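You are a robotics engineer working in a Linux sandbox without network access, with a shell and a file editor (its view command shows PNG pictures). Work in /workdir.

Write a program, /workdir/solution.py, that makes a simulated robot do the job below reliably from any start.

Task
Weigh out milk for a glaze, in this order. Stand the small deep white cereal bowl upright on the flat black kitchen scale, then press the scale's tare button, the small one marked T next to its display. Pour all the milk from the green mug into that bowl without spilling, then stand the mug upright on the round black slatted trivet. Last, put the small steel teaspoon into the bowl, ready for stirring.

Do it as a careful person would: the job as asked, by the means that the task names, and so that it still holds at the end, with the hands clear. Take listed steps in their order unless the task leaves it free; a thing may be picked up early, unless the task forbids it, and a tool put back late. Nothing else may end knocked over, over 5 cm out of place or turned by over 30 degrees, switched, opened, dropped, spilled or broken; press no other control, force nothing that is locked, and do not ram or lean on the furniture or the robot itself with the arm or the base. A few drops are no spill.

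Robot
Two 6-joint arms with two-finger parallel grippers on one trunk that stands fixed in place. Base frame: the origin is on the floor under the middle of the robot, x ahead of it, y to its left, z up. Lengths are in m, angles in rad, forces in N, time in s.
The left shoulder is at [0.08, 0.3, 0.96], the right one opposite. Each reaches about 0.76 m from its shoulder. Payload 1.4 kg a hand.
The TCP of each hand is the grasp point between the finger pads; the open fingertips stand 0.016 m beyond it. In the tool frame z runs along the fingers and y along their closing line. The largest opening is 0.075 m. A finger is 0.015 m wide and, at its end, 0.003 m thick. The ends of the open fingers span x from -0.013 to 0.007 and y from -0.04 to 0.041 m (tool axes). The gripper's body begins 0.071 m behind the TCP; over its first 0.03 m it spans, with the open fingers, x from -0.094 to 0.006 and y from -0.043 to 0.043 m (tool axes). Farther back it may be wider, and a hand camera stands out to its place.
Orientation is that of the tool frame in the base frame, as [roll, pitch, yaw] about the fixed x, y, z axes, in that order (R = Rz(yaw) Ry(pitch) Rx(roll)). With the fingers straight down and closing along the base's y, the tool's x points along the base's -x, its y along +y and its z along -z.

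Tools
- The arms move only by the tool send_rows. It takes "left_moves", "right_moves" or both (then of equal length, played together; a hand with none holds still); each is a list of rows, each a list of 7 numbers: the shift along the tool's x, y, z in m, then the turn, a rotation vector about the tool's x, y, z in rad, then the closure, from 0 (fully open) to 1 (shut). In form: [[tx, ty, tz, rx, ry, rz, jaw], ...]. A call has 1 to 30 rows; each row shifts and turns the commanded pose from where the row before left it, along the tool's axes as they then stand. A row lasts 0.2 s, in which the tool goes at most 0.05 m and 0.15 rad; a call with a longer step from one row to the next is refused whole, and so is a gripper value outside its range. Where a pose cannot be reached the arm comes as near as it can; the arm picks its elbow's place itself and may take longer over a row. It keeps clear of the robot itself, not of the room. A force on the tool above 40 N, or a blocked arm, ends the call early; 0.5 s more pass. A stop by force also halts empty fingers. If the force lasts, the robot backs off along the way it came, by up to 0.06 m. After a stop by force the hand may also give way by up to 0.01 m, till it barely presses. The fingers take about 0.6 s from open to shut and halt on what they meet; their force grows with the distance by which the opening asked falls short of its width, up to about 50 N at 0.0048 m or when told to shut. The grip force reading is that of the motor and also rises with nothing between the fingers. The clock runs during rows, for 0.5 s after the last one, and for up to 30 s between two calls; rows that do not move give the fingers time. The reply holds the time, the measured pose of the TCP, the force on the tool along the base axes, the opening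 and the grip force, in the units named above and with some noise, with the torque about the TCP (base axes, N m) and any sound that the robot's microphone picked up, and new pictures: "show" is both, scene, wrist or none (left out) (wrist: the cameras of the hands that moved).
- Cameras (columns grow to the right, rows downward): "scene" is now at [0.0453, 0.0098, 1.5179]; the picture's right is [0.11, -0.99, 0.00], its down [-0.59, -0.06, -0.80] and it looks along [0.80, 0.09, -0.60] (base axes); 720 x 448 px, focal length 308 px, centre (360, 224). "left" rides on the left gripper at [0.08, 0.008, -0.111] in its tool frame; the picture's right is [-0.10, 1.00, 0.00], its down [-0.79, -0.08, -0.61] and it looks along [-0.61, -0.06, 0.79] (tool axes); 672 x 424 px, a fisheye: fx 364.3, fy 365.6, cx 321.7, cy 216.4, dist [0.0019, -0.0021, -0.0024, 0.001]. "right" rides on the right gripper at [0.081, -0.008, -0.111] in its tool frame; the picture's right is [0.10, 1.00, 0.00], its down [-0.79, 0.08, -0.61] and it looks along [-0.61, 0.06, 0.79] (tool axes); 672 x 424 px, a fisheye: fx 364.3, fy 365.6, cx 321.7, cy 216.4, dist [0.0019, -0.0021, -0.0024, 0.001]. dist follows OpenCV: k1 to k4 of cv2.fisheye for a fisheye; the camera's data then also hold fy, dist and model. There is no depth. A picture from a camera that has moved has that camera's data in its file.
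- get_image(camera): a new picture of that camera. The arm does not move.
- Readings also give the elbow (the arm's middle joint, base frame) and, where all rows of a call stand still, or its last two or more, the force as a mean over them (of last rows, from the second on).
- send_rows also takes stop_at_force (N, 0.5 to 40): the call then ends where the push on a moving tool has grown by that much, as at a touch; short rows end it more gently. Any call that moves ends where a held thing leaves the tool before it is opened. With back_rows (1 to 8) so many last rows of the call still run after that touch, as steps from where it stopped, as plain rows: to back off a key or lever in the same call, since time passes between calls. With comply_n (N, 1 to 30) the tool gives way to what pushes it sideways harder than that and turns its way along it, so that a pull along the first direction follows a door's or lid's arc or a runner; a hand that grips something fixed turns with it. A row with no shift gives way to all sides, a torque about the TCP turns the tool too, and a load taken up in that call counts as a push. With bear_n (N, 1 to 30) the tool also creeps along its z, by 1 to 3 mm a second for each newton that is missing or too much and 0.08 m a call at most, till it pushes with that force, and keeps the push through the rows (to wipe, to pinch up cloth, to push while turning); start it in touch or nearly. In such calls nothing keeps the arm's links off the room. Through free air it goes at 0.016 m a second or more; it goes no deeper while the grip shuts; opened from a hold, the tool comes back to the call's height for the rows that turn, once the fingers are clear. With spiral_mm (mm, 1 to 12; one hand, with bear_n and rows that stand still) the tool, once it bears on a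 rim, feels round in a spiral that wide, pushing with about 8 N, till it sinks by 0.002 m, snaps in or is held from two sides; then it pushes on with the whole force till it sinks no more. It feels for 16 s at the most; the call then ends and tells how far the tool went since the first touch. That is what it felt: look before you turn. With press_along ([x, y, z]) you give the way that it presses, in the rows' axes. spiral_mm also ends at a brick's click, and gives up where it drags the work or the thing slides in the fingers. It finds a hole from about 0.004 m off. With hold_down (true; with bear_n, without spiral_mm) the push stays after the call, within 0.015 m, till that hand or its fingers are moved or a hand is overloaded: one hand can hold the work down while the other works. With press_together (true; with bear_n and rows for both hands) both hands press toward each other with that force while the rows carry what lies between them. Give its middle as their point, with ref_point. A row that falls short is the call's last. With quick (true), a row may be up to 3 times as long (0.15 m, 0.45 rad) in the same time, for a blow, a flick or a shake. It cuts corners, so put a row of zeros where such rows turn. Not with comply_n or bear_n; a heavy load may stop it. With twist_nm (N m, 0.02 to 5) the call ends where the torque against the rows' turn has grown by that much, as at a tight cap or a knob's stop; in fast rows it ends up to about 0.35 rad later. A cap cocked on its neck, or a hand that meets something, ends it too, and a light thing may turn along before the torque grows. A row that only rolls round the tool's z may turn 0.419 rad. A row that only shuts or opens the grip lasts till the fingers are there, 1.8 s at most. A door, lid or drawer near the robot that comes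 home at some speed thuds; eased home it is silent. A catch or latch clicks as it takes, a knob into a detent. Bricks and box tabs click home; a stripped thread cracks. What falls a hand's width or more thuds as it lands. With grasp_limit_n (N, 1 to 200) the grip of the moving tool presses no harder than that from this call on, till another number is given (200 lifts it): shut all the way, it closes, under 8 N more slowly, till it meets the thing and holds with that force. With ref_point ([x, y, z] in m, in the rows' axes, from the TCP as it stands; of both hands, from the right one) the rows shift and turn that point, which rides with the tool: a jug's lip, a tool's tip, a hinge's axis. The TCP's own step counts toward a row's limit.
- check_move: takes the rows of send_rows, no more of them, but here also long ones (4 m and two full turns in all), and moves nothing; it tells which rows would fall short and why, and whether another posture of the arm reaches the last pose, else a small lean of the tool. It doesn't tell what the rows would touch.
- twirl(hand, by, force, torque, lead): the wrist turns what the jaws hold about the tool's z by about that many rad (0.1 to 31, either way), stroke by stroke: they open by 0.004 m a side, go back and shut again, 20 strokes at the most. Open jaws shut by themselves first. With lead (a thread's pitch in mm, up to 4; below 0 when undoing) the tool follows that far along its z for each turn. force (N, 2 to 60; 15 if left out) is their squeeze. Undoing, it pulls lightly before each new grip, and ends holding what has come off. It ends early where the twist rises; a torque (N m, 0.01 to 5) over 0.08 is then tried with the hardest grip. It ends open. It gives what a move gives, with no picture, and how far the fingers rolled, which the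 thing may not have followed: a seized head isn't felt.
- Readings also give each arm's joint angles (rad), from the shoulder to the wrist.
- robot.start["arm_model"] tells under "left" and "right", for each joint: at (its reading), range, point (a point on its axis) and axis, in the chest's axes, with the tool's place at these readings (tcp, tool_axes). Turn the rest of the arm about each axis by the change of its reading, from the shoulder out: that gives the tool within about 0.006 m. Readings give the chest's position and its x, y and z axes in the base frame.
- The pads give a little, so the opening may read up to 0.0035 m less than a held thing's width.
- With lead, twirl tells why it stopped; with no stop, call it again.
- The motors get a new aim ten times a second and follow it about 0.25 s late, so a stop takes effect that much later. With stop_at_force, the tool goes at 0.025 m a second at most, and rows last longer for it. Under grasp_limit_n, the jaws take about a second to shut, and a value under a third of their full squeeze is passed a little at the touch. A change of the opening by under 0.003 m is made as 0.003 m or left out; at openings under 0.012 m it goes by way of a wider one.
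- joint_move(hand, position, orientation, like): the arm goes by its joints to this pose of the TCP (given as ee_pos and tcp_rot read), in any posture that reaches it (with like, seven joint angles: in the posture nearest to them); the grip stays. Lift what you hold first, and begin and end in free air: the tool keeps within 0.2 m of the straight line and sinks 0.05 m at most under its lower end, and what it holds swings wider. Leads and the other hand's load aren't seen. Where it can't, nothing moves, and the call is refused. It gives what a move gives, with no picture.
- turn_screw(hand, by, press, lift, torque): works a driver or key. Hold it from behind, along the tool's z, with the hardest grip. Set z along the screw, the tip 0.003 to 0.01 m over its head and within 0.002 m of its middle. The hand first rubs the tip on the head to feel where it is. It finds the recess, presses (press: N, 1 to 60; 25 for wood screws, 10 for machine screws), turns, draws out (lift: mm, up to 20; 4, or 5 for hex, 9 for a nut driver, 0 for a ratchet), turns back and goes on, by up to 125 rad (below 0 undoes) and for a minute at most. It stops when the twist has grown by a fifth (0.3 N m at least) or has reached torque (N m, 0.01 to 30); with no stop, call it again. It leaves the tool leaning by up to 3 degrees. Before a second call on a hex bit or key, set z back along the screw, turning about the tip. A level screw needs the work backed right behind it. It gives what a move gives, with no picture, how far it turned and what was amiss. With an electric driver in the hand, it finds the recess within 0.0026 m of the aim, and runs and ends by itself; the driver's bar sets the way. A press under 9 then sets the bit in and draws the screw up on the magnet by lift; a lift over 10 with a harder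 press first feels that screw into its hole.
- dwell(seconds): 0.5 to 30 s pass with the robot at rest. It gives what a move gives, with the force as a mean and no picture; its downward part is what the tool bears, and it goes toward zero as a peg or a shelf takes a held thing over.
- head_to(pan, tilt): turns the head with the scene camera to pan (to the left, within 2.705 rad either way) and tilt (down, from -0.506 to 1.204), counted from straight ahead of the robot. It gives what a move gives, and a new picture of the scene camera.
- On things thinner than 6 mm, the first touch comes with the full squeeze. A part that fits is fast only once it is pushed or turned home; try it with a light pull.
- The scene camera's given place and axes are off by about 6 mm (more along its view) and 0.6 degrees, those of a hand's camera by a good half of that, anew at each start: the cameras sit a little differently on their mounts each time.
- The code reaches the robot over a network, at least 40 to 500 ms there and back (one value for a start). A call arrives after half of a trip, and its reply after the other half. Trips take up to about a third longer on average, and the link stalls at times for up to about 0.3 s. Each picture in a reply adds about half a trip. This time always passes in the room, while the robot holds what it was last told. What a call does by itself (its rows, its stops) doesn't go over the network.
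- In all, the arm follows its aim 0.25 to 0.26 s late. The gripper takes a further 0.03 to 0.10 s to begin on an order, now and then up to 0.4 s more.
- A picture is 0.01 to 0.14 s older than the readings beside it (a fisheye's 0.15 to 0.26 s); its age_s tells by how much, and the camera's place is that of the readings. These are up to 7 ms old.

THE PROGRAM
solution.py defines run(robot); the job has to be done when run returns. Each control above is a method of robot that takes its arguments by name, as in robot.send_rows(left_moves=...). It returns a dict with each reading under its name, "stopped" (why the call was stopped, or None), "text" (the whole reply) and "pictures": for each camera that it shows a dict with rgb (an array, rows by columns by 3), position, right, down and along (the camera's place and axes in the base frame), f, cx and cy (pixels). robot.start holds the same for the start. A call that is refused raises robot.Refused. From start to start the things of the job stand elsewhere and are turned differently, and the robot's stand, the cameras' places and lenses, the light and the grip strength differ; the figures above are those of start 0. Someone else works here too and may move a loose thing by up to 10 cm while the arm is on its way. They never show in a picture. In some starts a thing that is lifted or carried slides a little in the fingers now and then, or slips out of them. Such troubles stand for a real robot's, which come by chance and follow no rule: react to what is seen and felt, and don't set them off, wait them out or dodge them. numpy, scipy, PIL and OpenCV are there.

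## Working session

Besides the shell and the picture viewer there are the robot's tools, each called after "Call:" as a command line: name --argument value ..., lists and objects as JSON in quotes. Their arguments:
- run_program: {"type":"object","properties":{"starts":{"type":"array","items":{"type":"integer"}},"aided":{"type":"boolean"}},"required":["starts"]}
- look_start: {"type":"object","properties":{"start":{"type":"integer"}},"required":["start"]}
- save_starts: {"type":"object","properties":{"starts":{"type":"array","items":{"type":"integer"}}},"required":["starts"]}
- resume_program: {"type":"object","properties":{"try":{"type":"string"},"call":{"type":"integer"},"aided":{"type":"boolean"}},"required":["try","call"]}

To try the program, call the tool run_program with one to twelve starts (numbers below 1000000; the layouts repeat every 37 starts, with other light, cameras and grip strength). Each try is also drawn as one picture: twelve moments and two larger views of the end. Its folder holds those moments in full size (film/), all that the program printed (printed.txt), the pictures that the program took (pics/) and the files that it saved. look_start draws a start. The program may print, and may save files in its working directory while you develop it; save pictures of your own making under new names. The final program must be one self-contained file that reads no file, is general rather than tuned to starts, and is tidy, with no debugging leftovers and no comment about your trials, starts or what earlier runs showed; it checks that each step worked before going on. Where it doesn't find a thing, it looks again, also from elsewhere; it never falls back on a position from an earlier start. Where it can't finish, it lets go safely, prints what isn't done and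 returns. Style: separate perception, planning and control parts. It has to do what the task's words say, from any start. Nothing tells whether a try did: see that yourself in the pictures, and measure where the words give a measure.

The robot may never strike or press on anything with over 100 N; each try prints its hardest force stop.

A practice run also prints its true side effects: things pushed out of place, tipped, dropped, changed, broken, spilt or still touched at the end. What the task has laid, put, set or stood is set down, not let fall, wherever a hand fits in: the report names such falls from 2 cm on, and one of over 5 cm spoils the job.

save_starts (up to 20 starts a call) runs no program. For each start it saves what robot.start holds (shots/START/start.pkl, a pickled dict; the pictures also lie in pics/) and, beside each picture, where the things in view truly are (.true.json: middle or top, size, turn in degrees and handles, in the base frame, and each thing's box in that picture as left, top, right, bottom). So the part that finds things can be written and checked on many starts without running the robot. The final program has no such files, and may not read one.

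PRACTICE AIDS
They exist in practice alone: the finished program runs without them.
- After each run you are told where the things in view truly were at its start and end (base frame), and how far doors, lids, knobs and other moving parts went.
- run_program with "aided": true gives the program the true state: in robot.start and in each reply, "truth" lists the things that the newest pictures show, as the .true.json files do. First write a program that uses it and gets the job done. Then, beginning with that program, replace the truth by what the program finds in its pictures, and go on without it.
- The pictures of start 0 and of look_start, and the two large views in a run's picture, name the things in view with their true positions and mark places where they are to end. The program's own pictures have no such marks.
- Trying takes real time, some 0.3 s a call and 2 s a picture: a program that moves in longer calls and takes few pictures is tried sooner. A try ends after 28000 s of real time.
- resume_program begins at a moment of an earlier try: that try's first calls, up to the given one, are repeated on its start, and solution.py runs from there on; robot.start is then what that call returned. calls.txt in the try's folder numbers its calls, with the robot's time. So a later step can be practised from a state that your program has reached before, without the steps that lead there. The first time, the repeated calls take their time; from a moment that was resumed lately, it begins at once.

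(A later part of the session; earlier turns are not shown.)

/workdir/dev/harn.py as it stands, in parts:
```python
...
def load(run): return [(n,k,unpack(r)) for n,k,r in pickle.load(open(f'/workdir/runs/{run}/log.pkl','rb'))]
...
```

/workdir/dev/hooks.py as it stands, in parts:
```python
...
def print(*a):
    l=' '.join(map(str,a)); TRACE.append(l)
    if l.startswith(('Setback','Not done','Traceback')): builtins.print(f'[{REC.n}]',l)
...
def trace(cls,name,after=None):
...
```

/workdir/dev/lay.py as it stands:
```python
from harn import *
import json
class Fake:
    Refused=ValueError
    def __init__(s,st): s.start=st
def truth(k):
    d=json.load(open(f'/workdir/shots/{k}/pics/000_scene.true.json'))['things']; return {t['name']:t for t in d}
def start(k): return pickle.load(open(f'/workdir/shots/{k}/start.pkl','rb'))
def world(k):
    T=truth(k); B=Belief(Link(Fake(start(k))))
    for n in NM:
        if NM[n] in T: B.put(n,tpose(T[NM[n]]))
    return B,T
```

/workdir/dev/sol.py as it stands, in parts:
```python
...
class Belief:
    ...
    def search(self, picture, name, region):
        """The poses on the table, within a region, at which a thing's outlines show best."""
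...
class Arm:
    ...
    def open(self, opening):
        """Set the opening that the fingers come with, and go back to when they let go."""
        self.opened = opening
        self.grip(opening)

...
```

```bash
cd /workdir && sed -n 80,180p src/d_plan.py; cat src/e_ctl.py
```

```text
    def clearance(self, pose, spheres, ignore=()):
        return float(np.min(self.belief.gaps(pose @ spheres[:, :3], ignore) - spheres[:, 3]))

    def route(self, start, goal, opening, level=False):
        """Poses by way of which the hand and its load get to the goal clear of everything: along
        straight lines where the load has to stay level, else by the joints."""
        spheres, load = hand_spheres(opening), self.belief.carried(self.side)
        if load:
            spheres = np.vstack([spheres, thing_spheres(load, self.belief.in_hand(load))])
        wanted, climb, slack = (0.025, 0.2, LOADED_SLACK) if level else (0.03, 0.1, FREE_SLACK)
        ends = [(pose.p, self.clearance(pose, spheres) - 0.003) for pose in (start, goal)]

        def spare(a, b):
            qa, qb = self.joints(a)[0], self.joints(b)[0]
            poses = [a.toward(b, s) if level else self.pose_at(qa + s * (qb - qa)) for s in np.linspace(0, 1, 14)[1:]]
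            return min(self.clearance(pose, spheres) - min(wanted, *(gap + climb * norm(pose.p - p) for p, gap in ends))
                       for pose in poses)

        best = (-np.inf, None)
        lifts = (0.0, 0.02, 0.045, 0.07, 0.11) if level else (0.0, 0.04, 0.08, 0.13)
        for first, last in sorted(product(lifts, lifts), key=sum):
            stops = [pose.shifted(lift * UP) for pose, lift in ((start, first), (goal, last)) if lift]
            stops = [self.pulled_in(pose, slack) for pose in stops + [goal]]
            best = max(best, (min(map(spare, [start] + stops, stops)), stops), key=lambda route: route[0])
            if best[0] >= 0:
                break
        return best[1]

    def parking(self):
        sign = self.kinematics.sign
        return tool_at(self.kinematics.base + [0.24, 0.1 * sign, 0.1], 0.3 * sign, rad(62))

    def viewpoint(self, target, pitch, swing=0.0, roll=0.0):
        """A free pose near the one asked for, from which the hand's camera looks at the target."""
        bearing, spheres = self.kinematics.bearing(target), hand_spheres(FULL_OPENING)
        choices = product(rad([0, 20]), (1.0, 0.6, 0.0), np.arange(0.14, 0.3, 0.02), rad([0, 8, 16]))
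        poses = (tool_at(target, bearing + share * swing, pitch - lower - more, roll, point=(0, 0, distance))
                 for more, share, distance, lower in choices)
        return first_fitting(poses, lambda pose: min(self.margin(pose), self.clearance(pose, spheres) - 0.025),
                             0.015, "look from close by")


def first_fitting(candidates, margin_of, wanted, what):
    """The first candidate with the margin that is wanted, else the one with the widest margin."""
    best = (0.0, None)
    for candidate in candidates:
        best = max(best, (margin_of(candidate), candidate), key=lambda pair: pair[0])
        if best[0] >= wanted:
            break
    if best[1] is None:
        raise Setback(f"there is no way to {what}")
    return best[1]


def plan_set_down(plan, name, spot):
    """The hand's pose at which the held thing stands on a spot. If the thing has slid so far that
    the hand then has no room, it is left leaning on its foot's edge, from where it rights itself."""
    now, in_hand = plan.belief.thing(name), plan.belief.in_hand(name)
    kept = now.yaw + plan.kinematics.bearing(spot) - plan.kinematics.bearing(now.p)

    def hand_for(yaw, lean):
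        pose = upright(spot, yaw) @ in_hand.inverse()
        across = heading(azimuth(pose.R[:, 2]) + np.pi / 2)
        return pose.turned(lean * across, spot).shifted(FOOT_R[name] * np.sin(lean) * UP)

    def margin_of(pose):
        return min(0.4 * plan.margin(pose) + 0.011, plan.clearance(pose, hand_spheres(0.045)) - 0.004)

    for lean in rad([0, 5, 10, 15, 20, 25, 30]):
        poses = [hand_for(kept + aside, lean) for aside in rad(sorted(range(-90, 91, 6), key=abs))]
        if any(margin_of(pose) > 0 for pose in poses):
            break
    return first_fitting(poses, margin_of, 0.014, f"set the {name} down")


# ---- the bowl and the scale

BOWL_OPENING = 0.036
FINGERTIP = np.array([0.0, 0.0, 0.0175])


def bowl_spot(belief):
    """The middle of the scale's plate, or a little nearer to the arms where that is far for them."""
    spot, shift = belief.thing("scale") @ [0, 0.008, SCALE_H], np.zeros(3)
    for side, easy_reach in (("right", 0.74), ("left", 0.68)):
        arm = belief.kinematics[side]
        shift -= max(arm.distance(spot + shift) - easy_reach, 0) * heading(arm.bearing(spot))
    return spot + shift * 0.03 / max(norm(shift), 0.03)


def rim_pinch(around, lean, flare=rad(18), depth=0.027, wall=0.004):
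    """The pose, in the bowl's frame, that pinches its wall at an angle round it, leaning along the rim."""
    out = heading(around)
    down, along = -np.sin(flare) * out - np.cos(flare) * UP, np.sign(lean) * np.cross(UP, out)
    cos, sin = np.cos(lean), abs(np.sin(lean))
    x, z = sin * down - cos * along, cos * down + sin * along
    R = np.column_stack([x, np.cross(z, x), z])
    chord = depth * sin / cos + 0.015 * cos
    radius = (BOWL_R + np.sqrt((BOWL_R - wall) ** 2 - (chord / 2) ** 2)) / 2
    corner = BOWL_H * UP + radius * out + depth * down + (depth * sin / cos - chord / 2) * along


# ======================================================================================
# Control
# ======================================================================================

class Link:
    """The robot, with its newest readings, the sounds heard so far, and the way that each arm has last swung."""

    def __init__(self, robot):
        self.robot, self.reply, self.sounds = robot, robot.start, []
        self.swung, self.halted = dict.fromkeys(SIDES, 0.0), False

    def call(self, tool, **arguments):
        try:
            reply = getattr(self.robot, tool)(**arguments)
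        except self.robot.Refused as refusal:
            self.halted = True
            raise Setback(f"{tool} was refused: {refusal}") from refusal
        self.sounds.append(reply.get("heard") or "")
        before, self.reply = self.reply, {**self.reply, **reply}
        for side in SIDES:
            swing = read_joints(self.reply, side)[0] - read_joints(before, side)[0]
            self.swung[side] = np.clip(self.swung[side] + swing / 0.005, -1, 1)
        if reply.get("stopped"):
            self.halted = True
            raise Setback(f"{tool} was stopped: {reply['stopped']}")


class Arm:
    """Moves one hand through true poses. The joints are soft and stick, so the command leads the
    aim by the friction, by the sag under a load, and by whatever else the readings show."""

    FRICTION = rad([0.15, 0.8, 0.65, 0.5, 0.33, 0.33])
    SOFTNESS = 1 / np.array([80, 80, 80, 10, 10, 10])
    BENDING = np.array([0, -0.5, 1, -0.5, 0, 0])
    LEAST_BEND = 0.24
    ROW_TIME = 0.2
    HEAVY, LANDING = 2.5, 0.008

    def __init__(self, side, link, belief):
        self.side, self.link, self.belief = side, link, belief
        self.plan = Planner(side, belief)
        self.kinematics = self.plan.kinematics
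        self.closure, self.opened = 0.0, FULL_OPENING
        self.weight, self.weight_at = 0.0, np.zeros(3)
        self.catch_up()

    def catch_up(self):
        """Start from the readings, as after a stop: the command is then where the joints would be without load."""
        self.aim = self.kinematics.solve(read_pose(self.link.reply, self.side))[0]
        self.weight = max(self.weight, 0.0)
        self.command = self.kinematics.pose(self.aim - self.weight * self.sag(self.aim))
        self.lead, self.bias = np.zeros(6), np.zeros(6)
        self.parked = False

    def lose_load(self):
        """Go on without a load that has left the fingers: the hand has then risen to its command."""
        self.aim, self.weight = self.kinematics.solve(self.command)[0], 0.0
        self.lead, self.bias = np.zeros(6), np.zeros(6)

    def anchor(self):
        """Give the present command outright, so that rows again start from a known one."""
        self.link.call("joint_move", hand=self.side, position=self.command.p.tolist(),
                       orientation=Rotation.from_matrix(self.command.R).as_euler("xyz").tolist())

    @property
    def opening(self):
        return self.link.reply[self.side + "_opening"]

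    @property
    def pose(self):
        """Where the hand truly is."""
        return self.belief.hand(self.side)

    @property
    def aimed(self):
        """Where the hand is meant to be."""
        return self.plan.pose_at(self.aim)

    def sag(self, q):
        """How far the joints give for each newton that the hand carries."""
        lever = self.kinematics.pose(q).R @ self.weight_at
        return self.SOFTNESS * (self.kinematics.jacobian(q).T @ np.r_[np.cross(lever, -UP), -UP])

    def weigh(self):
        """The load on the hand, reckoned from how far the joints hang from their aim. How the elbow
        is bent is left out, since that hardly moves the hand when the arm is stretched."""
        patterns = np.column_stack([self.sag(self.aim), self.BENDING]) / self.FRICTION[:, None]
        hang = (read_joints(self.link.reply, self.side) - self.aim - self.bias) / self.FRICTION
        return float(np.clip(self.weight + np.linalg.lstsq(patterns, hang, rcond=None)[0][0], 2.2, 5.5))

    def rows_through(self, path, weight=None, rows_each=1):
        """Rows along a path of joint angles, over which the load made up for changes to `weight`."""
        rows = []
        weights = np.linspace(self.weight, self.weight if weight is None else weight, len(path) + 1)[1:]
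        for q, self.weight in zip(path, weights):
            self.lead = np.clip(self.lead + 3 * (q - self.aim), -self.FRICTION, self.FRICTION)
            self.bias *= np.exp(-norm(q - self.aim) / 0.5)
            self.aim = q
            motors = q + self.lead + self.bias - self.weight * self.sag(q)
            motors += max(self.kinematics.straight + self.LEAST_BEND - motors[2], 0) * self.BENDING
            motors = np.clip(motors, *(self.kinematics.limits + [0.01, -0.01]).T)
            origin, goal = self.command, self.kinematics.pose(motors)
            twist = origin.twist_to(goal)
            count = rows_each + int(max(norm(twist[:3]) / 0.145, norm(twist[3:]) / 0.048))
            for k in range(1, count + 1):
                target = origin.toward(goal, k / count)
                step = self.command.inverse() @ target
                rows.append([*step.p.tolist(), *turn_of(step.R).tolist(), self.closure])
                self.command = target
        return rows

    def send(self, rows, **options):
        for first in range(0, len(rows), 30):
            self.link.call("send_rows", **{self.side + "_moves": rows[first:first + 30]}, **options)

    def follow(self, pose_at, speed, turn_rate, in_joints=False, weight=None):
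        """Follow a path, given as a function of the share done, with a gentle start and end. A heavy load
        comes to rest from above: after a rise it hangs so far under the command that it passes for blocked."""
        weight = self.weight if weight is None else weight
        as_pose = self.kinematics.pose if in_joints else (lambda pose: pose)
        probes = [as_pose(pose_at(share)) for share in np.linspace(0, 1, 9)]
        twists = np.array([a.twist_to(b) for a, b in zip(probes, probes[1:])])
        seconds = max(np.linalg.norm(twists[:, 3:], axis=1).sum() / speed,
                      np.linalg.norm(twists[:, :3], axis=1).sum() / turn_rate, abs(weight - self.weight) / 2.5)
        count = int(np.ceil(seconds / self.ROW_TIME)) + 1
        pace = np.minimum(np.minimum(np.arange(count) + 0.7, np.arange(count)[::-1] + 0.7), 3.0)
        shares = np.cumsum(pace) / pace.sum()
        path, landing = [pose_at(share) for share in shares], []
        if weight > self.HEAVY and path[-1].p[2] > probes[-3].p[2] - 0.002:
            landing = [path[-1].shifted(share * self.LANDING * UP) for share in (0.85, 0.55, 0.25, 0.0)]
            path = [pose.shifted(share * self.LANDING * UP) for pose, share in zip(path, shares)]
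        if not in_joints:
            path, landing = ([self.plan.joints(self.plan.pulled_in(pose, LEAST_SLACK))[0] for pose in part]
                             for part in (path, landing))
        self.parked = False
        self.send(self.rows_through(path, weight) + self.rows_through(landing))

    def line(self, goal, speed=0.07, turn_rate=0.4, weight=None):
        origin = self.aimed
        self.follow(lambda share: origin.toward(goal, share), speed, turn_rate, weight=weight)

    def travel(self, goal, speed=0.17):
        """Go to a pose by the joints, round whatever stands in the way."""
        for stop in self.plan.route(self.aimed, goal, self.opening):
            origin, target = self.aim, self.plan.joints(stop)[0]
            self.follow(lambda share: origin + share * (target - origin), speed, 3.3 * speed, in_joints=True)

    def carry(self, goal):
        """Go to a pose along straight lines, which keep the load level."""
        for stop in self.plan.route(self.aimed, goal, self.opening, level=True):
            self.line(stop, weight=self.weigh())

    def settle(self, goal, tolerance=0.002):
        """Creep until the readings put the hand at the goal; each try may miss it by a little more."""
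        goal = self.plan.pulled_in(goal, LEAST_SLACK)
        for allowed in tolerance * np.array([1.0, 1.3, 2.0, 2.5]):
            twist = self.pose.twist_to(goal)
            if norm(twist[3:]) < allowed and norm(twist[:3]) < 12 * allowed:
                break
            target = self.plan.joints(goal)[0]
            J = self.kinematics.jacobian(target) * np.array([0.15] * 3 + [1.0] * 3)[:, None]
            error = np.linalg.solve(J.T @ J + 0.015 ** 2 * np.eye(6), J.T @ np.r_[0.15 * twist[:3], twist[3:]])
            reverse = (error * self.lead < 0) & (np.abs(error) > 0.003)
            self.bias = np.clip(self.bias + error - (target - self.aim), -self.FRICTION - 0.005, self.FRICTION + 0.005)
            self.lead = np.where(reverse, -0.4 * self.lead, self.lead)
            self.send(self.rows_through([target], rows_each=3))

    def expect_load(self, at):
        self.weight_at = self.aimed.inverse() @ at

    def bear(self, weight):
        """Where the hand is, take up a light load; below 0 the hand presses down."""
        self.line(self.aimed, weight=weight)

    def grip(self, opening, force=200):
        self.closure = float(np.clip(1 - opening / FULL_OPENING, 0, 1))
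        self.send([[0.0] * 6 + [self.closure]] * 2, grasp_limit_n=force)

    def open(self, opening):
        """Set the opening that the fingers come with, and go back to when they let go."""
        self.opened = opening
        self.grip(opening)

    def park(self):
        if not self.parked:
            self.travel(self.plan.parking())
            self.anchor()
            self.parked = True
```

```bash
cd /workdir && cat dev/hooks.py; cat dev/t_rest2.py; cat dev/t_plan.py; cat dev/ed.py; ls runs | tail -8
```

```text
# ---------------- development hooks ----------------
import pickle, time, functools, traceback, os
NM={'scale':'kitchen scale','bowl':'cereal bowl','mug':'mug','trivet':'trivet','spoon':'teaspoon'}
import builtins
TRACE=[]
def print(*a):
    l=' '.join(map(str,a)); TRACE.append(l)
    if l.startswith(('Setback','Not done','Traceback')): builtins.print(f'[{REC.n}]',l)
def tpose(t):
    a=rad(t['yaw']); c=np.array([*t['centre'][:2],t['foot_top_z'][0]])
    return upright(c-(0.019*heading(a) if t['name']=='mug' else 0),a)
def mm(v): return (np.asarray(v)*1000).round(1).tolist()
def dg(v): return np.degrees(v).round(1).tolist()
def pack(r):
    r=dict(r); r['pictures']={c:{**p,'rgb':cv2.imencode('.png',p['rgb'])[1]} for c,p in r.get('pictures',{}).items()}; return r
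class Rec:
    def __init__(s,robot,base=0): s._r=robot; s.base=base; s.start=robot.start; s.Refused=robot.Refused; s.log=[('start',{},pack(robot.start))]; s.truth={t['name']:t for t in robot.start.get('truth') or []}; s.fresh=s.truth; s.t=0
    @property
    def n(s): return s.base+len(s.log)-1
    def __getattr__(s,n):
        def f(**k):
            try: r=getattr(s._r,n)(**k)
            except s.Refused as e:
                s.log.append(('refused',k,{'text':str(e)})); raise
            s.log.append((n,k,pack(r))); s.fresh={t['name']:t for t in r.get('truth') or []}; s.truth.update(s.fresh); s.t=r.get('t',s.t)
            for l in r['text'].split('\n'):
                if not l.startswith(('t:','left_','right_','chest','head','left joints','right joints')) and n not in('get_image','head_to'): print(f'      #{s.n}>',l[:160])
            return r
        return f
    def save(s): pickle.dump(s.log,open('log.pkl','wb'))
REC=None; DEPTH=[0]; OVER=True
def say(*a): print(f'[{REC.n:3d} {REC.t:5.0f}]'+' '*DEPTH[0],*a)
def show(v):
    if isinstance(v,Arm): return v.side
    if isinstance(v,Pose): return f'{mm(v.p)}'
    if callable(v): return 'f'
    if isinstance(v,np.ndarray): return str(v.round(3).tolist())
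    return str(v)
def trace(cls,name,after=None):
    f=getattr(cls,name)
    @functools.wraps(f)
    def g(self,*a,**k):
        say(name,*map(show,a)); DEPTH[0]+=1
        try:
            r=f(self,*a,**k)
            if after: say('->',after(self,r,*a))
            return r
        finally: DEPTH[0]-=1
    setattr(cls,name,g)
def errs(B):
    o=[]
    for n in NM:
        t=REC.fresh.get(NM[n])
        if B.knows(n) and t:
            P=B.thing(n)
            if n in B.carrier:
                c=P@{'bowl':[0,0,.034],'mug':[.019,0,.0475],'spoon':[0,0,.007]}[n]; o.append(f'{n}* {mm(c-t["centre"])} tilt {dg(P.tilt)}')
            else:
                T=tpose(t); o.append(f'{n} {mm((P.p-T.p)[:2])}'+(f' {dg(wrap(P.yaw-T.yaw))}' if n in('scale','mug','spoon') else ''))
    return ' '.join(o)
def overlay(B,pic):
    if not OVER: return
    im=pic.rgb[...,::-1].astype(np.uint8).copy(); im[pic.free<.5]=im[pic.free<.5]//4*3
    pts=[]
    for n in OUTLINED:
        if B.knows(n): pts+=[o.seen(pic.camera,P)[0] for o,P in B.curves(pic,n)]
    if B.knows('spoon'): pts.append(pic.camera.project(B.thing('spoon')@(SPOON*[1,0,1])))
    if B.knows('mug'): pts.append(pic.camera.project(B.thing('mug')@MUG_HANDLE))
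    if pic.source!='scene': pts+=[o.seen(pic.camera,P)[0][::2] for o,P in B.curves(pic,'fingers')]
    for u in np.vstack(pts) if pts else []: cv2.circle(im,tuple(np.round(np.clip(u,-1e4,1e4)).astype(int).tolist()),1,(0,0,255),-1)
    cv2.putText(im,f'{REC.n} {pic.source}',(5,18),0,.6,(255,255,0),2)
    cv2.imwrite(f'ov_{REC.n:03d}.jpg',im,[1,90])
_update=Belief.update
def update(self,pic):
    h=self.hand(pic.source) if pic.source!='scene' else None
    s=_update(self,pic); overlay(self,pic)
    say(pic.source,{k:round(float(v),2) for k,v in s.items() if v is not None},*(['hand',mm(self.hand(pic.source).p-h.p),dg(norm(h.twist_to(self.hand(pic.source))[:3]))] if h else []),'|',errs(self))
    return s
Belief.update=update
_locate=Belief.locate
def locate(self,pic,name,region):
    r=_locate(self,pic,name,region); overlay(self,pic)
    x=''
    if r: P=self.thing(name); x=f'{mm(P.p)} {dg(P.yaw)} '+('%.2f'%(spoon_scores(self,pic,P.p[None],np.array([P.yaw]))[0] if name=='spoon' else self.support(pic,name)))
    say('locate',name,r,x,'|',errs(self) if r else ''); return r
Belief.locate=locate
def spy(name,fmt):
    f=globals()[name]
    def g(*a,**k):
        t0=time.process_time(); r=f(*a,**k); x=fmt(r,*a)
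        if x is not None: say(name,x,'(%.1fs)'%(time.process_time()-t0))
        return r
    globals()[name]=g
pit=lambda P:dg(np.arcsin(-P.R[2,2]))
spy('steel_in_bowl',lambda r,*a:str(r))
spy('display_width',lambda r,*a:str(r))
spy('handle_yaw',lambda r,v:f'{r and dg(r)} max {v.max():.1f} at {dg(HANDLE_YAWS[np.argmax(v)])}')
spy('plan_bowl_grasp',lambda r,*a:f'pitch {pit(r)}')
spy('plan_press',lambda r,*a:f'{r[0]} pitch {pit(r[1])}')
spy('plan_mug_turn',lambda r,p,*a:f'pitch {pit(r[0])} at {mm(r[0].p)} turn {dg(wrap(r[1].yaw-p.belief.thing("mug").yaw))} move {mm(r[1].p-p.belief.thing("mug").p)}')
spy('plan_set_down',lambda r,p,n,s:f'pitch {pit(r)} lean {dg((r@p.belief.in_hand(n)).tilt)} slide {mm(p.belief.slide(n))}')
spy('plan_spoon_grasp',lambda r,p:f'pitch {pit(r)} near finger up {dg(np.arcsin((lambda y:-np.sign(y[0])*y[2])((p.belief.thing("spoon")@r).R[:,1])))} lean {dg(np.arcsin(r.R[2,0]))}')
spy('plan_spoon_rest',lambda r,p:f'pitch {pit(r)} slope {dg(np.arcsin(-(r@p.belief.in_hand("spoon")).R[2,0]))}')
for n in ['survey','view','find_handle','set_down','withdraw','slide','take_mug','take_spoon','recover','put_all_back','put_all_down']: trace(Job,n)
trace(Job,'reach_for',lambda s,r,arm,name,grasp,o:f'pitch {pit(grasp)} off {mm((s.belief.thing(name)@grasp).inverse()@arm.pose.p)} {dg(norm(arm.pose.twist_to(s.belief.thing(name)@grasp)[:3]))}')
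_lift=Job.lift
def lift(self,arm,name,w,**k):
    if name=='spoon':
        P=self.belief.thing('spoon'); t=REC.truth.get('teaspoon')
        say('tip in spoon frame',mm(P.inverse()@(arm.pose@[0.002,0,0.0175])),'force',self.link.reply['left_wrist_force'],t and t['tilt'])
    _lift(self,arm,name,w,**k)
    t=REC.truth.get(NM[name]); say('true',t and (t['tilt'],t['foot_top_z'][0]))
Job.lift=lift
trace(Job,'lift',lambda s,r,arm,*a:f'opening {mm(arm.opening)} weight {arm.weight:.1f}')
_follow=Arm.follow
def follow(self,*a,**k):
    _follow(self,*a,**k); e=self.aimed.twist_to(self.pose)
    if norm(e[3:])>.008: say('lag',self.side,mm(e[3:]),dg(read_joints(self.link.reply,self.side)-self.aim),'lead',dg(self.lead+self.bias))
Arm.follow=follow
_grip=Arm.grip
def grip(self,o,force=200):
    _grip(self,o,force)
    if o<.07 and abs(self.opening-o)>.002: say('grip',mm(o),'->',mm(self.opening))
Arm.grip=grip
STEPS=['begin','stand_bowl','press_tare','pour_milk','stand_mug','lay_spoon']
def checkpoint(self,n):
    B=self.belief
    st=dict(mean=B.mean,cov=B.cov,anchor={k:(v.p,v.R) for k,v in B.anchor.items()},carrier=B.carrier,last=B.last_joints,reply={k:v for k,v in self.link.reply.items() if k!='pictures'},
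        job={k:v for k,v in self.__dict__.items() if isinstance(v,(int,float,bool,str))},taken={k:(v.p,v.R) for k,v in self.taken_from.items()},
        arms=[{k:((v.p,v.R) if isinstance(v,Pose) else v) for k,v in a.__dict__.items() if k not in('link','belief','plan','kinematics')} for a in self.arms])
    pickle.dump(st,open(f'ck_{REC.n:03d}_{n}.pkl','wb')); say('=====',n); self.step_name=n
for n in STEPS:
    def mk(n):
        f=getattr(Job,n)
        def g(self):
            checkpoint(self,n); return f(self)
        setattr(Job,n,g)
    mk(n)
_take_mug=Job.take_mug
def take_mug(self):
    _take_mug(self); checkpoint(self,self.step_name)
Job.take_mug=take_mug
_Pour=Pour.__init__
def pinit(self,*a):
    t0=time.process_time(); _Pour(self,*a); say('Pour margin',mm(self.margin),'short',self.short,'lip',dg(self.lip),'ways',dg(self.ways),'(%.1fs)'%(time.process_time()-t0))
Pour.__init__=pinit
RESUME=None; UNTIL=None
#CONFIG
class Until(Exception): pass
def run(robot):
    global REC
    t0=time.process_time()
    if RESUME:
        st=pickle.load(open(RESUME,'rb')); nm=os.path.basename(RESUME)[:-4].split('_',2); REC=Rec(robot,int(nm[1])); REC.start={**st['reply'],**robot.start}
        job=Job(REC); B=job.belief; B.mean,B.cov,B.carrier,B.last_joints=st['mean'],st['cov'],st['carrier'],st['last']; B.anchor={k:Pose(*v) for k,v in st['anchor'].items()}
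        job.__dict__.update(st['job']); job.taken_from={k:Pose(*v) for k,v in st['taken'].items()}
        for a,d in zip(job.arms,st['arms']): a.__dict__.update({k:(Pose(*v) if k=='command' else v) for k,v in d.items()})
        for n in STEPS[:STEPS.index(nm[2])]: setattr(job,n,lambda:None)
    else:
        REC=Rec(robot); job=Job(REC)
    if UNTIL:
        for n in STEPS[STEPS.index(UNTIL)+1:]: setattr(job,n,lambda:None)
    try: job.do()
    except Exception: print(traceback.format_exc())
    finally: REC.save()
    say('cpu %.0f'%(time.process_time()-t0)); open('trace.txt','w').write('\n'.join(TRACE)+'\n'); builtins.print(TRACE[-1])
from lay import *
import sys,time,sol
def rest(plan,pitches,rolls,lift):
    bowl, in_hand = plan.belief.thing("bowl"), plan.belief.in_hand("spoon")
    bearing, shaft = plan.kinematics.bearing(bowl.p), spread(SPOON * [1, 0, 1], 40, closed=False)
    wall = bowl @ np.vstack([circle(radius - 0.002, z, 72) for radius, z in [*spread(BOWL_WALL[2:], 6, False), BOWL_WALL[-1]]])
    hand, options = hand_spheres(SPOON_RELEASE), []
    for swing, pitch, roll in product(range(-45, 46, 15), pitches, rolls):
        pose = tool_at(bowl.p + (0.013+lift) * UP, bearing + rad(swing), rad(pitch), rad(roll), in_hand @ shaft[-1])
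        along = (pose @ in_hand).R[:, 0]
        slope = np.arctan2(-along[2], norm(along[:2]))
        for past in (0.02, 0.01, 0.0, -0.01) if rad(32) < slope < rad(60) else ():
            options.append((slope - 4 * past + 0.1 * abs(rad(swing)), pose.shifted(past * unit(along * [1, 1, 0])),(int(dg(slope)),past,swing,pitch,roll)))
    def off_wall(points):
        return np.linalg.norm(points[:, None] - wall, axis=-1).min(1) - 0.002
    def margin_of(pose):
        room = min(plan.margin(pose), plan.margin(pose.shifted(0.05 * UP)) + 0.01)
        for stage in (pose, pose.shifted(-0.015 * pose.R[:, 2])) if room > 0 else ():
            room = min(room, np.min(off_wall(stage @ hand[:, :3]) - hand[:, 3]), plan.clearance(stage, hand, ["bowl"]))
        return min(room, off_wall(pose @ in_hand @ shaft).min() + 0.003) if room > 0 else room
    best=(-1,None)
    for _,p,i in sorted(options,key=lambda o:o[0]):
        m=margin_of(p)
        if m>best[0]: best=(m,i)
        if m>=.008: break
    return mm(best[0]),best[1]
for k in (7,34,25):
  B,T=world(k); L=Planner('left',B)
  spot=bowl_spot(B); B.put('bowl',upright(spot)); B.put('mug',B.thing('trivet').shifted(.018*UP)); print(k,spot,L.kinematics.distance(spot))
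  for end,lean in ((1,28),(1,12),(1,0),(1,-12),(1,-24),(1,-36),(-1,28),(-1,36),(-1,44),(-1,52)):
    R=turn([0,-rad(lean),0])@np.diag([end,-end,-1]); g=Pose(np.array([SPOON_HELD_AT,0,0])-np.r_[0.011*R[:2,2],min(FINGER_END@R[2])],R)
    B.forget('spoon'); B.anchor['spoon']=g.inverse(); B.carrier['spoon']='left'; t=time.time()
    print('  ',end,lean,*[rest(L,range(0,73,6),range(-115,116,5),l) for l in (0,.012)],'%.0fs'%(time.time()-t),flush=True)
from lay import *
import sys,time
for k in map(int,sys.argv[1:]) if sys.argv[1:] else range(37):
    B,T=world(k); L,R=Planner('left',B),Planner('right',B); t0=time.time(); o=[k]
    try:
        spot=bowl_spot(B); g=plan_bowl_grasp(L,spot); o+=['bowl pitch',int(np.degrees(np.arcsin(-g.R[2,2])))]
        B.put('bowl',upright(spot)); p=plan_press([L,R]); o+=[p[0],int(1e3*[L,R][p[0]=='right'].clearance(B.thing('scale')@p[1],hand_spheres(0),['scale','table']))]
        pos=[Pour(R,tool_at(np.array([.058,0,.052]),np.pi,rad(a)).inverse()) for a in (10,27,35)]; o+=['r',round(R.kinematics.distance(spot),3),*[f'{mm(po.margin):.0f}/{po.short*1e3:.0f}/{dg(po.lip):.0f}' for po in pos]]
        for i in range(6):
            m=B.thing('mug'); g=plan_handle_grasp(R,m)
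            if g: o+=['HANDLE',int(round(np.degrees(wrap(azimuth(g.R[:,2])-np.pi)))),int(round(np.degrees(np.arcsin(-g.R[2,2]))))]; break
            pin,goal=plan_mug_turn(R); o+=['T(%d/%d,%d,%d)'%(round(np.degrees(np.arcsin(-pin.R[2,2]))),round(1000*(pin@[.003,0,.017])@heading(azimuth(pin.R[:,2]))),round(np.degrees(wrap(goal.yaw-m.yaw))),1000*norm(goal.p-m.p))]; B.put('mug',goal)
        B.put('mug',B.thing('trivet').shifted(.018*UP))
        g=plan_spoon_grasp(L); o+=['sp',dg(g.R[2,1])]
        B.forget('spoon'); B.anchor['spoon']=g.inverse(); B.carrier['spoon']='left'
        r=B.thing('bowl')@plan_spoon_rest(L); s=r@g.inverse(); o+=['slope',dg(np.arcsin(-s.R[2,0]))]
    except Setback as e: o+=['FAIL',str(e)]
    print(*o,'%.0fs'%(time.time()-t0),flush=True)
def sub(f,a,b):
    f='/workdir/'+f; s=open(f).read(); assert s.count(a)==1,(f,a,s.count(a)); open(f,'w').write(s.replace(a,b))
def between(f,a,b,new):
    f='/workdir/'+f; s=open(f).read(); assert s.count(a)==1,(a,s.count(a)); i=s.index(a); j=s.index(b,i) if b else len(s); open(f,'w').write(s[:i]+new+s[j:])
048_start72
048_start74
049_start44
050_start72
051_start108
051_start56
051_start62
051_start82
```

```bash
cd /workdir && for f in runs/04[3-9]_*/trace.txt runs/05*/trace.txt; do awk -v f=$f '/reach_for right mug/ {r=1} r&&/-> pitch/ {p=$0; r=0; getline n; getline g; if (n ~ /slide/) print substr(f,6,12), p, g}' $f; done | sed 's/  */ /g' | cut -c1-150 | head -80
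```

```text
051_start108 [ 87 187] -> pitch 15.0 off [-2.2, 1.3, -2.0] 0.5 [ 88 190] grip 0.0 -> 6.1
051_start108 [121 262] -> pitch 17.0 off [-1.3, 1.6, -0.7] 0.6 [122 265] grip 0.0 -> 4.2
051_start108 [161 354] -> pitch 28.0 off [-4.3, -0.9, -2.5] 0.9 [165 362] find_handle right
051_start108 [186 407] -> pitch 28.0 off [5.2, -0.7, 2.7] 0.4 [187 410] grip 0.0 -> 6.1
051_start56/ [ 89 140] -> pitch 13.0 off [-4.5, -0.9, -1.4] 0.4 [ 92 145] lag right [-0.8, -1.7, -9.0] [-0.1, 0.5, 0.4, 0.3, 0.2, 0.2] lead [0.1, -0.5
051_start56/ [114 179] -> pitch 13.0 off [-3.4, 0.5, 0.4] 0.5 [115 181] grip 0.0 -> 3.5
051_start62/ [ 92 146] -> pitch 28.0 off [1.7, -1.5, 1.1] 0.6 [ 93 148] grip 0.0 -> 7.3
051_start82/ [ 83 144] -> pitch 22.0 off [2.3, -0.8, 3.2] 0.2 [ 84 146] grip 0.0 -> 7.3
051_start82/ [115 202] -> pitch 28.0 off [2.0, -1.7, 3.1] 0.3 [116 204] grip 0.0 -> 7.3
```

```bash
cd /workdir/dev && export OMP_NUM_THREADS=1 && (timeout 500 python t_rest2.py > /tmp/rest2.txt 2>&1 &) ; cd /workdir; grep -h "plan_spoon_rest" runs/04[3-9]_*/trace.txt runs/05*/trace.txt | sed 's/.*slope//' | tr '\n' ' '; echo; grep -l "let fall" runs/04[3-9]_*/*.txt runs/05*/*.txt | head; ls runs/051_start108 | grep -v -E "^(ov_|ck_)"
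```

```text
 53.5 (2.6s)  47.4 (1.7s)  57.0 (3.3s)  46.9 (1.7s)  59.1 (3.6s)  37.6 (0.6s)  43.9 (1.4s)  53.4 (2.7s)  55.6 (3.0s)  47.6 (2.1s)  56.9 (3.0s)  38.3 (0.7s)  52.8 (2.4s)  40.8 (0.8s)  49.4 (2.3s)  40.4 (1.0s)  46.6 (1.7s)  59.8 (3.4s)  40.9 (0.9s)  41.0 (1.2s)  40.5 (1.0s)  51.2 (4.7s)  42.5 (0.9s)  38.1 (0.7s)  53.9 (2.9s)  37.8 (0.7s)  41.2 (1.0s)  53.4 (2.6s)  37.4 (0.6s)  53.2 (2.7s)  53.0 (2.6s)  46.7 (2.2s)  47.0 (2.0s)  37.8 (0.4s)  46.9 (2.3s)  59.8 (4.0s)  40.8 (1.1s)  41.5 (1.3s)  56.7 (3.4s) 
calls.txt
film
film.png
log.pkl
pics
printed.txt
solution.py
trace.txt
```

```bash
cd /workdir && python - <<'P'
import glob,re
for f in sorted(glob.glob('runs/04[3-9]_*/trace.txt')+glob.glob('runs/05*/trace.txt')):
    L=open(f).read().split('\n')
    for i,l in enumerate(L):
        if 'plan_mug_turn' in l:
            m=re.search(r'pitch (\S+) at .* turn (\S+) move (.*\])',l)
            off=grip=nxt=None
            for k in L[i+1:i+60]:
                if '-> pitch' in k and off is None: off=re.search(r'off (.*)',k).group(1)
                if off and grip is None and re.search(r'grip 0.0 ->',k): grip=k.split('->')[1]
                if 'find_handle' in k: break
            # next handle yaw
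            print(f[5:17],m.group(1),m.group(2),m.group(3),'off',off,'grip',grip)
P
sleep 200; cat /tmp/rest2.txt
```

```text
043_start41/ 22.0 -50.0 [-54.3, 13.2, 0.0] off [1.5, -0.3, 0.5] 0.4 grip  6.5
043_start43/ 28.0 -50.0 [-45.7, -20.2, 0.0] off [-0.4, 0.4, 1.5] 0.3 grip  7.3
043_start73/ 13.0 40.0 [-156.3, 60.7, 0.0] off [-1.0, 0.5, -0.4] 0.4 grip  3.6
043_start73/ 28.0 110.0 [-29.6, 19.3, 0.0] off [1.1, 0.2, 0.5] 0.5 grip  6.5
045_start48/ 17.0 80.0 [-111.7, 3.8, 0.0] off [0.7, 0.3, 0.8] 0.5 grip  6.3
045_start49/ 28.0 120.0 [-72.3, -19.8, 0.0] off [-0.1, -0.8, -0.1] 0.2 grip  3.9
045_start49/ 28.0 30.0 [0.0, 0.0, 0.0] off [1.0, 0.3, 1.0] 0.2 grip  7.2
045_start50/ 28.0 -120.0 [0.0, 0.0, 0.0] off [-2.7, -0.7, -0.3] 0.4 grip  6.7
045_start52/ 28.0 -90.0 [-158.1, -0.2, 0.0] off [-0.7, 1.4, -0.8] 0.4 grip  6.3
045_start53/ 22.0 -90.0 [-158.0, 5.9, 0.0] off [0.2, 0.7, -0.2] 0.4 grip  7.0
045_start54/ 22.0 -100.0 [0.0, 0.0, 0.0] off [1.1, -0.2, 0.6] 0.2 grip  4.6
045_start54/ 28.0 -30.0 [0.0, 0.0, 0.0] off [-0.5, 0.0, 1.4] 0.4 grip  6.9
045_start55/ 22.0 60.0 [-47.9, -14.4, 0.0] off [-0.0, 0.7, 0.5] 0.4 grip  7.8
045_start55/ 28.0 80.0 [-47.8, -14.7, 0.0] off [1.6, -0.6, 1.0] 0.3 grip  6.3
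046_start58/ 28.0 -30.0 [-68.6, -30.3, 0.0] off [-7.1, -0.5, -3.8] 0.4 grip  6.0
046_start58/ 22.0 -100.0 [0.0, 0.0, 0.0] off [0.3, -1.7, 1.1] 0.3 grip  7.5
046_start59/ 22.0 -120.0 [-86.2, 26.4, 0.0] off [1.0, 0.8, -0.0] 0.6 grip  6.8
046_start60/ 28.0 -100.0 [-101.7, -17.0, 0.0] off [-1.5, 0.9, -0.2] 0.6 grip  6.1
046_start62/ 28.0 70.0 [0.0, 0.0, 0.0] off [-1.8, -2.6, -1.1] 0.5 grip  5.7
046_start63/ 17.0 -60.0 [-72.9, -17.7, 0.0] off [-1.0, 0.3, 1.7] 0.4 grip  5.9
047_start49/ 28.0 -120.0 [-103.1, -2.3, 0.0] off [-0.0, -0.8, -0.2] 0.5 grip  7.4
048_start49/ 28.0 120.0 [-72.7, -18.3, 0.0] off [1.5, -1.1, 1.5] 0.6 grip  7.2
048_start68/ 28.0 -50.0 [0.0, 0.0, 0.0] off [2.5, 0.1, 2.1] 0.3 grip  7.9
048_start70/ 22.0 -110.0 [-35.9, -42.8, 0.0] off [0.8, 0.8, 1.2] 0.4 grip  6.8
048_start71/ 13.0 -20.0 [-85.4, 28.8, 0.0] off [-5.1, 0.3, -0.4] 1.4 grip None
048_start71/ 13.0 10.0 [-85.5, 28.6, 0.0] off [-7.1, -0.1, 0.8] 4.3 grip None
048_start71/ 13.0 0.0 [-85.2, 29.6, 0.0] off [-4.0, -1.9, 1.5] 3.8 grip  4.6
048_start71/ 17.0 50.0 [-60.8, 36.2, 0.0] off [0.5, 1.4, 3.6] 1.0 grip  7.0
048_start71/ 28.0 80.0 [-142.0, 32.7, 0.0] off [3.4, -0.2, 1.0] 0.6 grip  8.1
048_start74/ 28.0 -100.0 [-69.9, -27.1, 0.0] off [-3.8, -1.0, -1.1] 0.7 grip  3.9
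051_start108 15.0 -40.0 [-85.4, 28.8, 0.0] off [-2.2, 1.3, -2.0] 0.5 grip  6.1
051_start108 17.0 -90.0 [-31.7, 15.6, 0.0] off [-1.3, 1.6, -0.7] 0.6 grip  4.2
051_start108 28.0 -40.0 [0.0, 0.0, 0.0] off [-4.3, -0.9, -2.5] 0.9 grip None
051_start108 28.0 -40.0 [0.0, 0.0, 0.0] off [5.2, -0.7, 2.7] 0.4 grip  6.1
051_start56/ 13.0 50.0 [-151.1, -16.7, 0.0] off [-4.5, -0.9, -1.4] 0.4 grip None
051_start56/ 13.0 50.0 [-158.0, 7.0, 0.0] off [-3.4, 0.5, 0.4] 0.5 grip  3.5
051_start62/ 28.0 70.0 [0.0, 0.0, 0.0] off [1.7, -1.5, 1.1] 0.6 grip  7.3
051_start82/ 22.0 -60.0 [-55.4, 7.3, 0.0] off [2.3, -0.8, 3.2] 0.2 grip  7.3
051_start82/ 28.0 -80.0 [-23.3, -9.0, 0.0] off [2.0, -1.7, 3.1] 0.3 grip  7.3
7 [0.66818038 0.12127581 0.898     ] 0.6340891291806036
   1 28 (np.float64(8.3), (43, 0.02, -30, 48, 55)) (np.float64(10.4), (40, 0.02, 0, 42, -60)) 5s
   1 12 (np.float64(11.4), (44, 0.02, -15, 42, 40)) (np.float64(12.3), (37, 0.02, -15, 42, 50)) 3s
   1 0 (np.float64(12.9), (44, 0.02, 0, 36, -30)) (np.float64(12.1), (38, 0.02, 0, 36, -40)) 3s
   1 -12 (np.float64(10.0), (38, 0.02, 0, 36, -20)) (np.float64(13.6), (34, 0.02, 0, 36, -30)) 1s
   1 -24 (np.float64(8.8), (41, 0.02, 0, 24, -10)) (np.float64(10.3), (32, 0.02, 0, 30, -20)) 2s
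   1 -36 (np.float64(1.8), (36, 0.02, 15, 18, 0)) (np.float64(8.2), (35, 0.02, 0, 18, -5)) 5s
   -1 28 (np.float64(-0.3), (35, -0.01, 0, 36, -115)) (np.float64(2.6), (36, 0.02, 15, 54, 115)) 3s
   -1 36 (np.float64(-0.1), (41, -0.01, 0, 48, -115)) (np.float64(8.5), (33, 0.02, 0, 54, -100)) 3s
   -1 44 (np.float64(2.9), (36, 0.02, 0, 54, -95)) (np.float64(9.7), (34, 0.02, 0, 54, -90)) 4s
   -1 52 (np.float64(5.1), (37, 0.02, 0, 54, -85)) (np.float64(8.4), (39, 0.02, 0, 54, -90)) 5s
34 [0.6886421  0.09045707 0.898     ] 0.6625190704515
   1 28 (np.float64(11.1), (55, 0.02, 0, 36, 40)) (np.float64(10.4), (40, 0.02, -15, 42, 60)) 6s
   1 12 (np.float64(10.1), (50, 0.02, -15, 36, 35)) (np.float64(12.4), (43, 0.02, -15, 36, 45)) 5s
   1 0 (np.float64(8.5), (48, 0.02, 0, 30, 30)) (np.float64(13.2), (45, 0.02, 0, 30, 35)) 4s
   1 -12 (np.float64(10.2), (41, 0.02, 0, 30, -25)) (np.float64(9.5), (36, 0.02, 0, 30, -35)) 2s
   1 -24 (np.float64(8.9), (41, 0.02, 0, 24, -10)) (np.float64(10.1), (32, 0.02, -15, 30, 20)) 2s
   1 -36 (np.float64(1.8), (36, 0.02, 15, 18, 0)) (np.float64(9.5), (35, 0.02, 15, 18, -5)) 5s
   -1 28 (np.float64(-0.1), (35, -0.01, 0, 36, -115)) (np.float64(-0.1), (35, -0.01, 0, 36, -115)) 2s
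   -1 36 (np.float64(-0.2), (35, 0.0, -30, 48, -105)) (np.float64(2.6), (41, 0.02, -15, 48, -115)) 4s
   -1 44 (np.float64(-0.6), (34, -0.01, -15, 54, -90)) (np.float64(3.5), (33, 0.02, -15, 48, 95)) 5s
   -1 52 (np.float64(-0.0), (49, -0.01, -15, 54, -110)) (np.float64(6.2), (33, 0.02, 0, 48, -85)) 7s
25 [0.67873194 0.10591968 0.898     ] 0.6484569251405754
   1 28 (np.float64(8.3), (47, 0.02, -15, 42, 50)) (np.float64(9.9), (40, 0.02, 0, 42, 60)) 5s
   1 12 (np.float64(11.5), (50, 0.02, 0, 36, 35)) (np.float64(8.4), (37, 0.01, -30, 42, 50)) 5s
   1 0 (np.float64(8.0), (41, 0.02, 0, 36, -35)) (np.float64(9.1), (38, 0.02, 0, 36, -40)) 2s
   1 -12 (np.float64(10.2), (41, 0.02, 0, 30, -25)) (np.float64(9.5), (36, 0.02, 0, 30, -35)) 2s
   1 -24 (np.float64(8.8), (41, 0.02, 0, 24, -10)) (np.float64(10.6), (32, 0.02, 0, 30, -20)) 1s
   1 -36 (np.float64(-0.0), (38, 0.0, 45, 12, 20)) (np.float64(6.9), (35, 0.02, -45, 18, 10)) 7s
   -1 28 (np.float64(-0.1), (35, -0.01, 0, 36, -115)) (np.float64(0.6), (33, 0.0, 0, 54, 110)) 2s
   -1 36 (np.float64(-0.1), (42, -0.01, 0, 54, -115)) (np.float64(3.3), (39, 0.0, 0, 54, 110)) 3s
   -1 44 (np.float64(3.1), (36, 0.02, 0, 54, -95)) (np.float64(6.1), (42, 0.0, 0, 54, -105)) 4s
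   -1 52 (np.float64(3.4), (44, 0.02, 0, 54, -100)) (np.float64(8.4), (47, 0.0, 0, 54, -105)) 5s
```

```bash
cd /workdir && cat > dev/t_drop.py <<'P'
import glob,pickle,sys,numpy as np
for d in sorted(sum([glob.glob(f'/workdir/runs/{p}_*') for p in sys.argv[1:]],[])):
    try: L=pickle.load(open(d+'/log.pkl','rb'))
    except Exception: continue
    # last release of the spoon: left closure 1-0.02/0.075
    idx=[i for i,(n,k,r) in enumerate(L) if n=='send_rows' and k.get('left_moves') and abs(k['left_moves'][0][6]-(1-.02/.075))<1e-6 and 'grasp_limit_n' in k]
    if not idx: continue
    i=idx[-1]
    def tr(j,name): return next((t for t in L[j][2].get('truth') or [] if t['name']==name),None)
    j=next((j for j in range(i,0,-1) if tr(j,'teaspoon')),None); k=next((j for j in range(i+1,len(L)) if tr(j,'teaspoon')),None)
    if j is None or k is None: continue
    hz=lambda a:next(L[b][2]['left_ee_pos'] for b in range(a,-1,-1) if 'left_ee_pos' in L[b][2])
    dp=np.array(hz(i-1))-hz(j); a,b=tr(j,'teaspoon'),tr(k,'teaspoon'); bw=tr(k,'cereal bowl')
    print(d[14:],'tilt',a['tilt'],'->',b['tilt'],'dz %.1f'%(dp[2]*1e3),'low %.1f'%((a['foot_top_z'][0]+dp[2]-bw['foot_top_z'][0])*1e3),'-> %.1f'%((b['foot_top_z'][0]-bw['foot_top_z'][0])*1e3),'drop %.1f'%((a['centre'][2]+dp[2]-b['centre'][2])*1e3),'off',((np.array(a['centre'])+dp-bw['centre'])[:2]*1e3).round())
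P
python dev/t_drop.py 043 045 046 047 048 049 050 051
```

```text
043_start41 tilt 36 -> 36 dz 0.5 low 1.5 -> 1.0 drop 0.5 off [  1. -33.]
043_start42 tilt 38 -> 38 dz -0.3 low -1.3 -> -1.0 drop -0.3 off [31. 18.]
043_start43 tilt 154 -> 154 dz -0.9 low 4.1 -> 5.0 drop -0.9 off [23. 13.]
043_start46 tilt 39 -> 39 dz 0.1 low 0.1 -> 0.0 drop 0.1 off [ 11. -39.]
043_start73 tilt 43 -> 43 dz -2.9 low -1.9 -> 1.0 drop -2.9 off [-11. -53.]
045_start47 tilt 35 -> 35 dz -1.4 low -0.4 -> 1.0 drop -1.4 off [  2. -33.]
045_start48 tilt 39 -> 39 dz 1.0 low 0.0 -> -1.0 drop 1.0 off [ 15. -33.]
045_start49 tilt 39 -> 39 dz -0.5 low -0.5 -> 0.0 drop -0.5 off [35. 12.]
045_start50 tilt 35 -> 35 dz 2.0 low 3.0 -> 1.0 drop 2.0 off [ -3. -32.]
045_start52 tilt 36 -> 36 dz 1.3 low 2.3 -> 1.0 drop 1.3 off [23. 27.]
045_start53 tilt 34 -> 34 dz 0.4 low 1.4 -> 1.0 drop 0.4 off [25.  9.]
045_start54 tilt 38 -> 38 dz -0.1 low -0.1 -> 0.0 drop -0.1 off [  9. -38.]
045_start55 tilt 36 -> 36 dz 0.7 low 1.7 -> 1.0 drop 0.7 off [ -1. -34.]
046_start57 tilt 38 -> 38 dz -0.1 low -0.1 -> 0.0 drop -0.1 off [31. 19.]
046_start58 tilt 41 -> 41 dz -1.8 low -2.8 -> -1.0 drop -1.8 off [ 13. -35.]
046_start59 tilt 37 -> 37 dz 0.5 low 0.5 -> 0.0 drop 0.5 off [ -2. -34.]
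046_start60 tilt 36 -> 36 dz 0.3 low 0.3 -> 1.0 drop 0.3 off [  9. -31.]
046_start61 tilt 37 -> 37 dz 0.1 low -0.9 -> -1.0 drop 0.1 off [28. 15.]
046_start63 tilt 37 -> 36 dz -0.1 low 0.9 -> 1.0 drop -0.1 off [  7. -34.]
046_start64 tilt 38 -> 38 dz -0.1 low -0.1 -> 0.0 drop -0.1 off [  4. -38.]
046_start65 tilt 37 -> 38 dz 1.7 low 0.7 -> -1.0 drop 1.7 off [  1. -31.]
046_start66 tilt 37 -> 38 dz 1.6 low 1.6 -> -1.0 drop 1.6 off [ 10. -31.]
047_start47 tilt 36 -> 36 dz 2.2 low 3.2 -> 1.0 drop 2.2 off [  3. -37.]
047_start49 tilt 36 -> 36 dz -0.2 low -0.2 -> 0.0 drop -0.2 off [29.  9.]
047_start57 tilt 36 -> 36 dz -0.2 low 0.8 -> 1.0 drop -0.2 off [18. 29.]
048_start49 tilt 37 -> 37 dz 0.3 low 0.3 -> 0.0 drop 0.3 off [32. 11.]
048_start68 tilt 36 -> 36 dz 0.1 low 2.1 -> 2.0 drop 0.1 off [ -1. -34.]
048_start70 tilt 34 -> 35 dz 1.3 low 2.3 -> 1.0 drop 1.3 off [  6. -30.]
048_start71 tilt 36 -> 36 dz 0.1 low 2.1 -> 2.0 drop 0.1 off [  5. -36.]
048_start72 tilt 36 -> 36 dz 0.6 low 2.6 -> 2.0 drop 0.6 off [22. 27.]
048_start74 tilt 38 -> 38 dz 1.1 low 1.1 -> 0.0 drop 1.1 off [  1. -38.]
049_start44 tilt 37 -> 37 dz 0.4 low 0.4 -> 0.0 drop 0.4 off [ 34. -15.]
050_start72 tilt 38 -> 38 dz 1.2 low 1.2 -> 0.0 drop 1.2 off [  2. -38.]
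051_start108 tilt 37 -> 37 dz -1.2 low -1.2 -> 0.0 drop -1.2 off [  9. -32.]
051_start56 tilt 36 -> 36 dz 0.5 low 1.5 -> 1.0 drop 0.5 off [20. 30.]
051_start62 tilt 39 -> 39 dz -0.3 low -0.3 -> 0.0 drop -0.3 off [  3. -37.]
051_start82 tilt 38 -> 38 dz 2.5 low 2.5 -> 0.0 drop 2.5 off [ 19. -30.]
```

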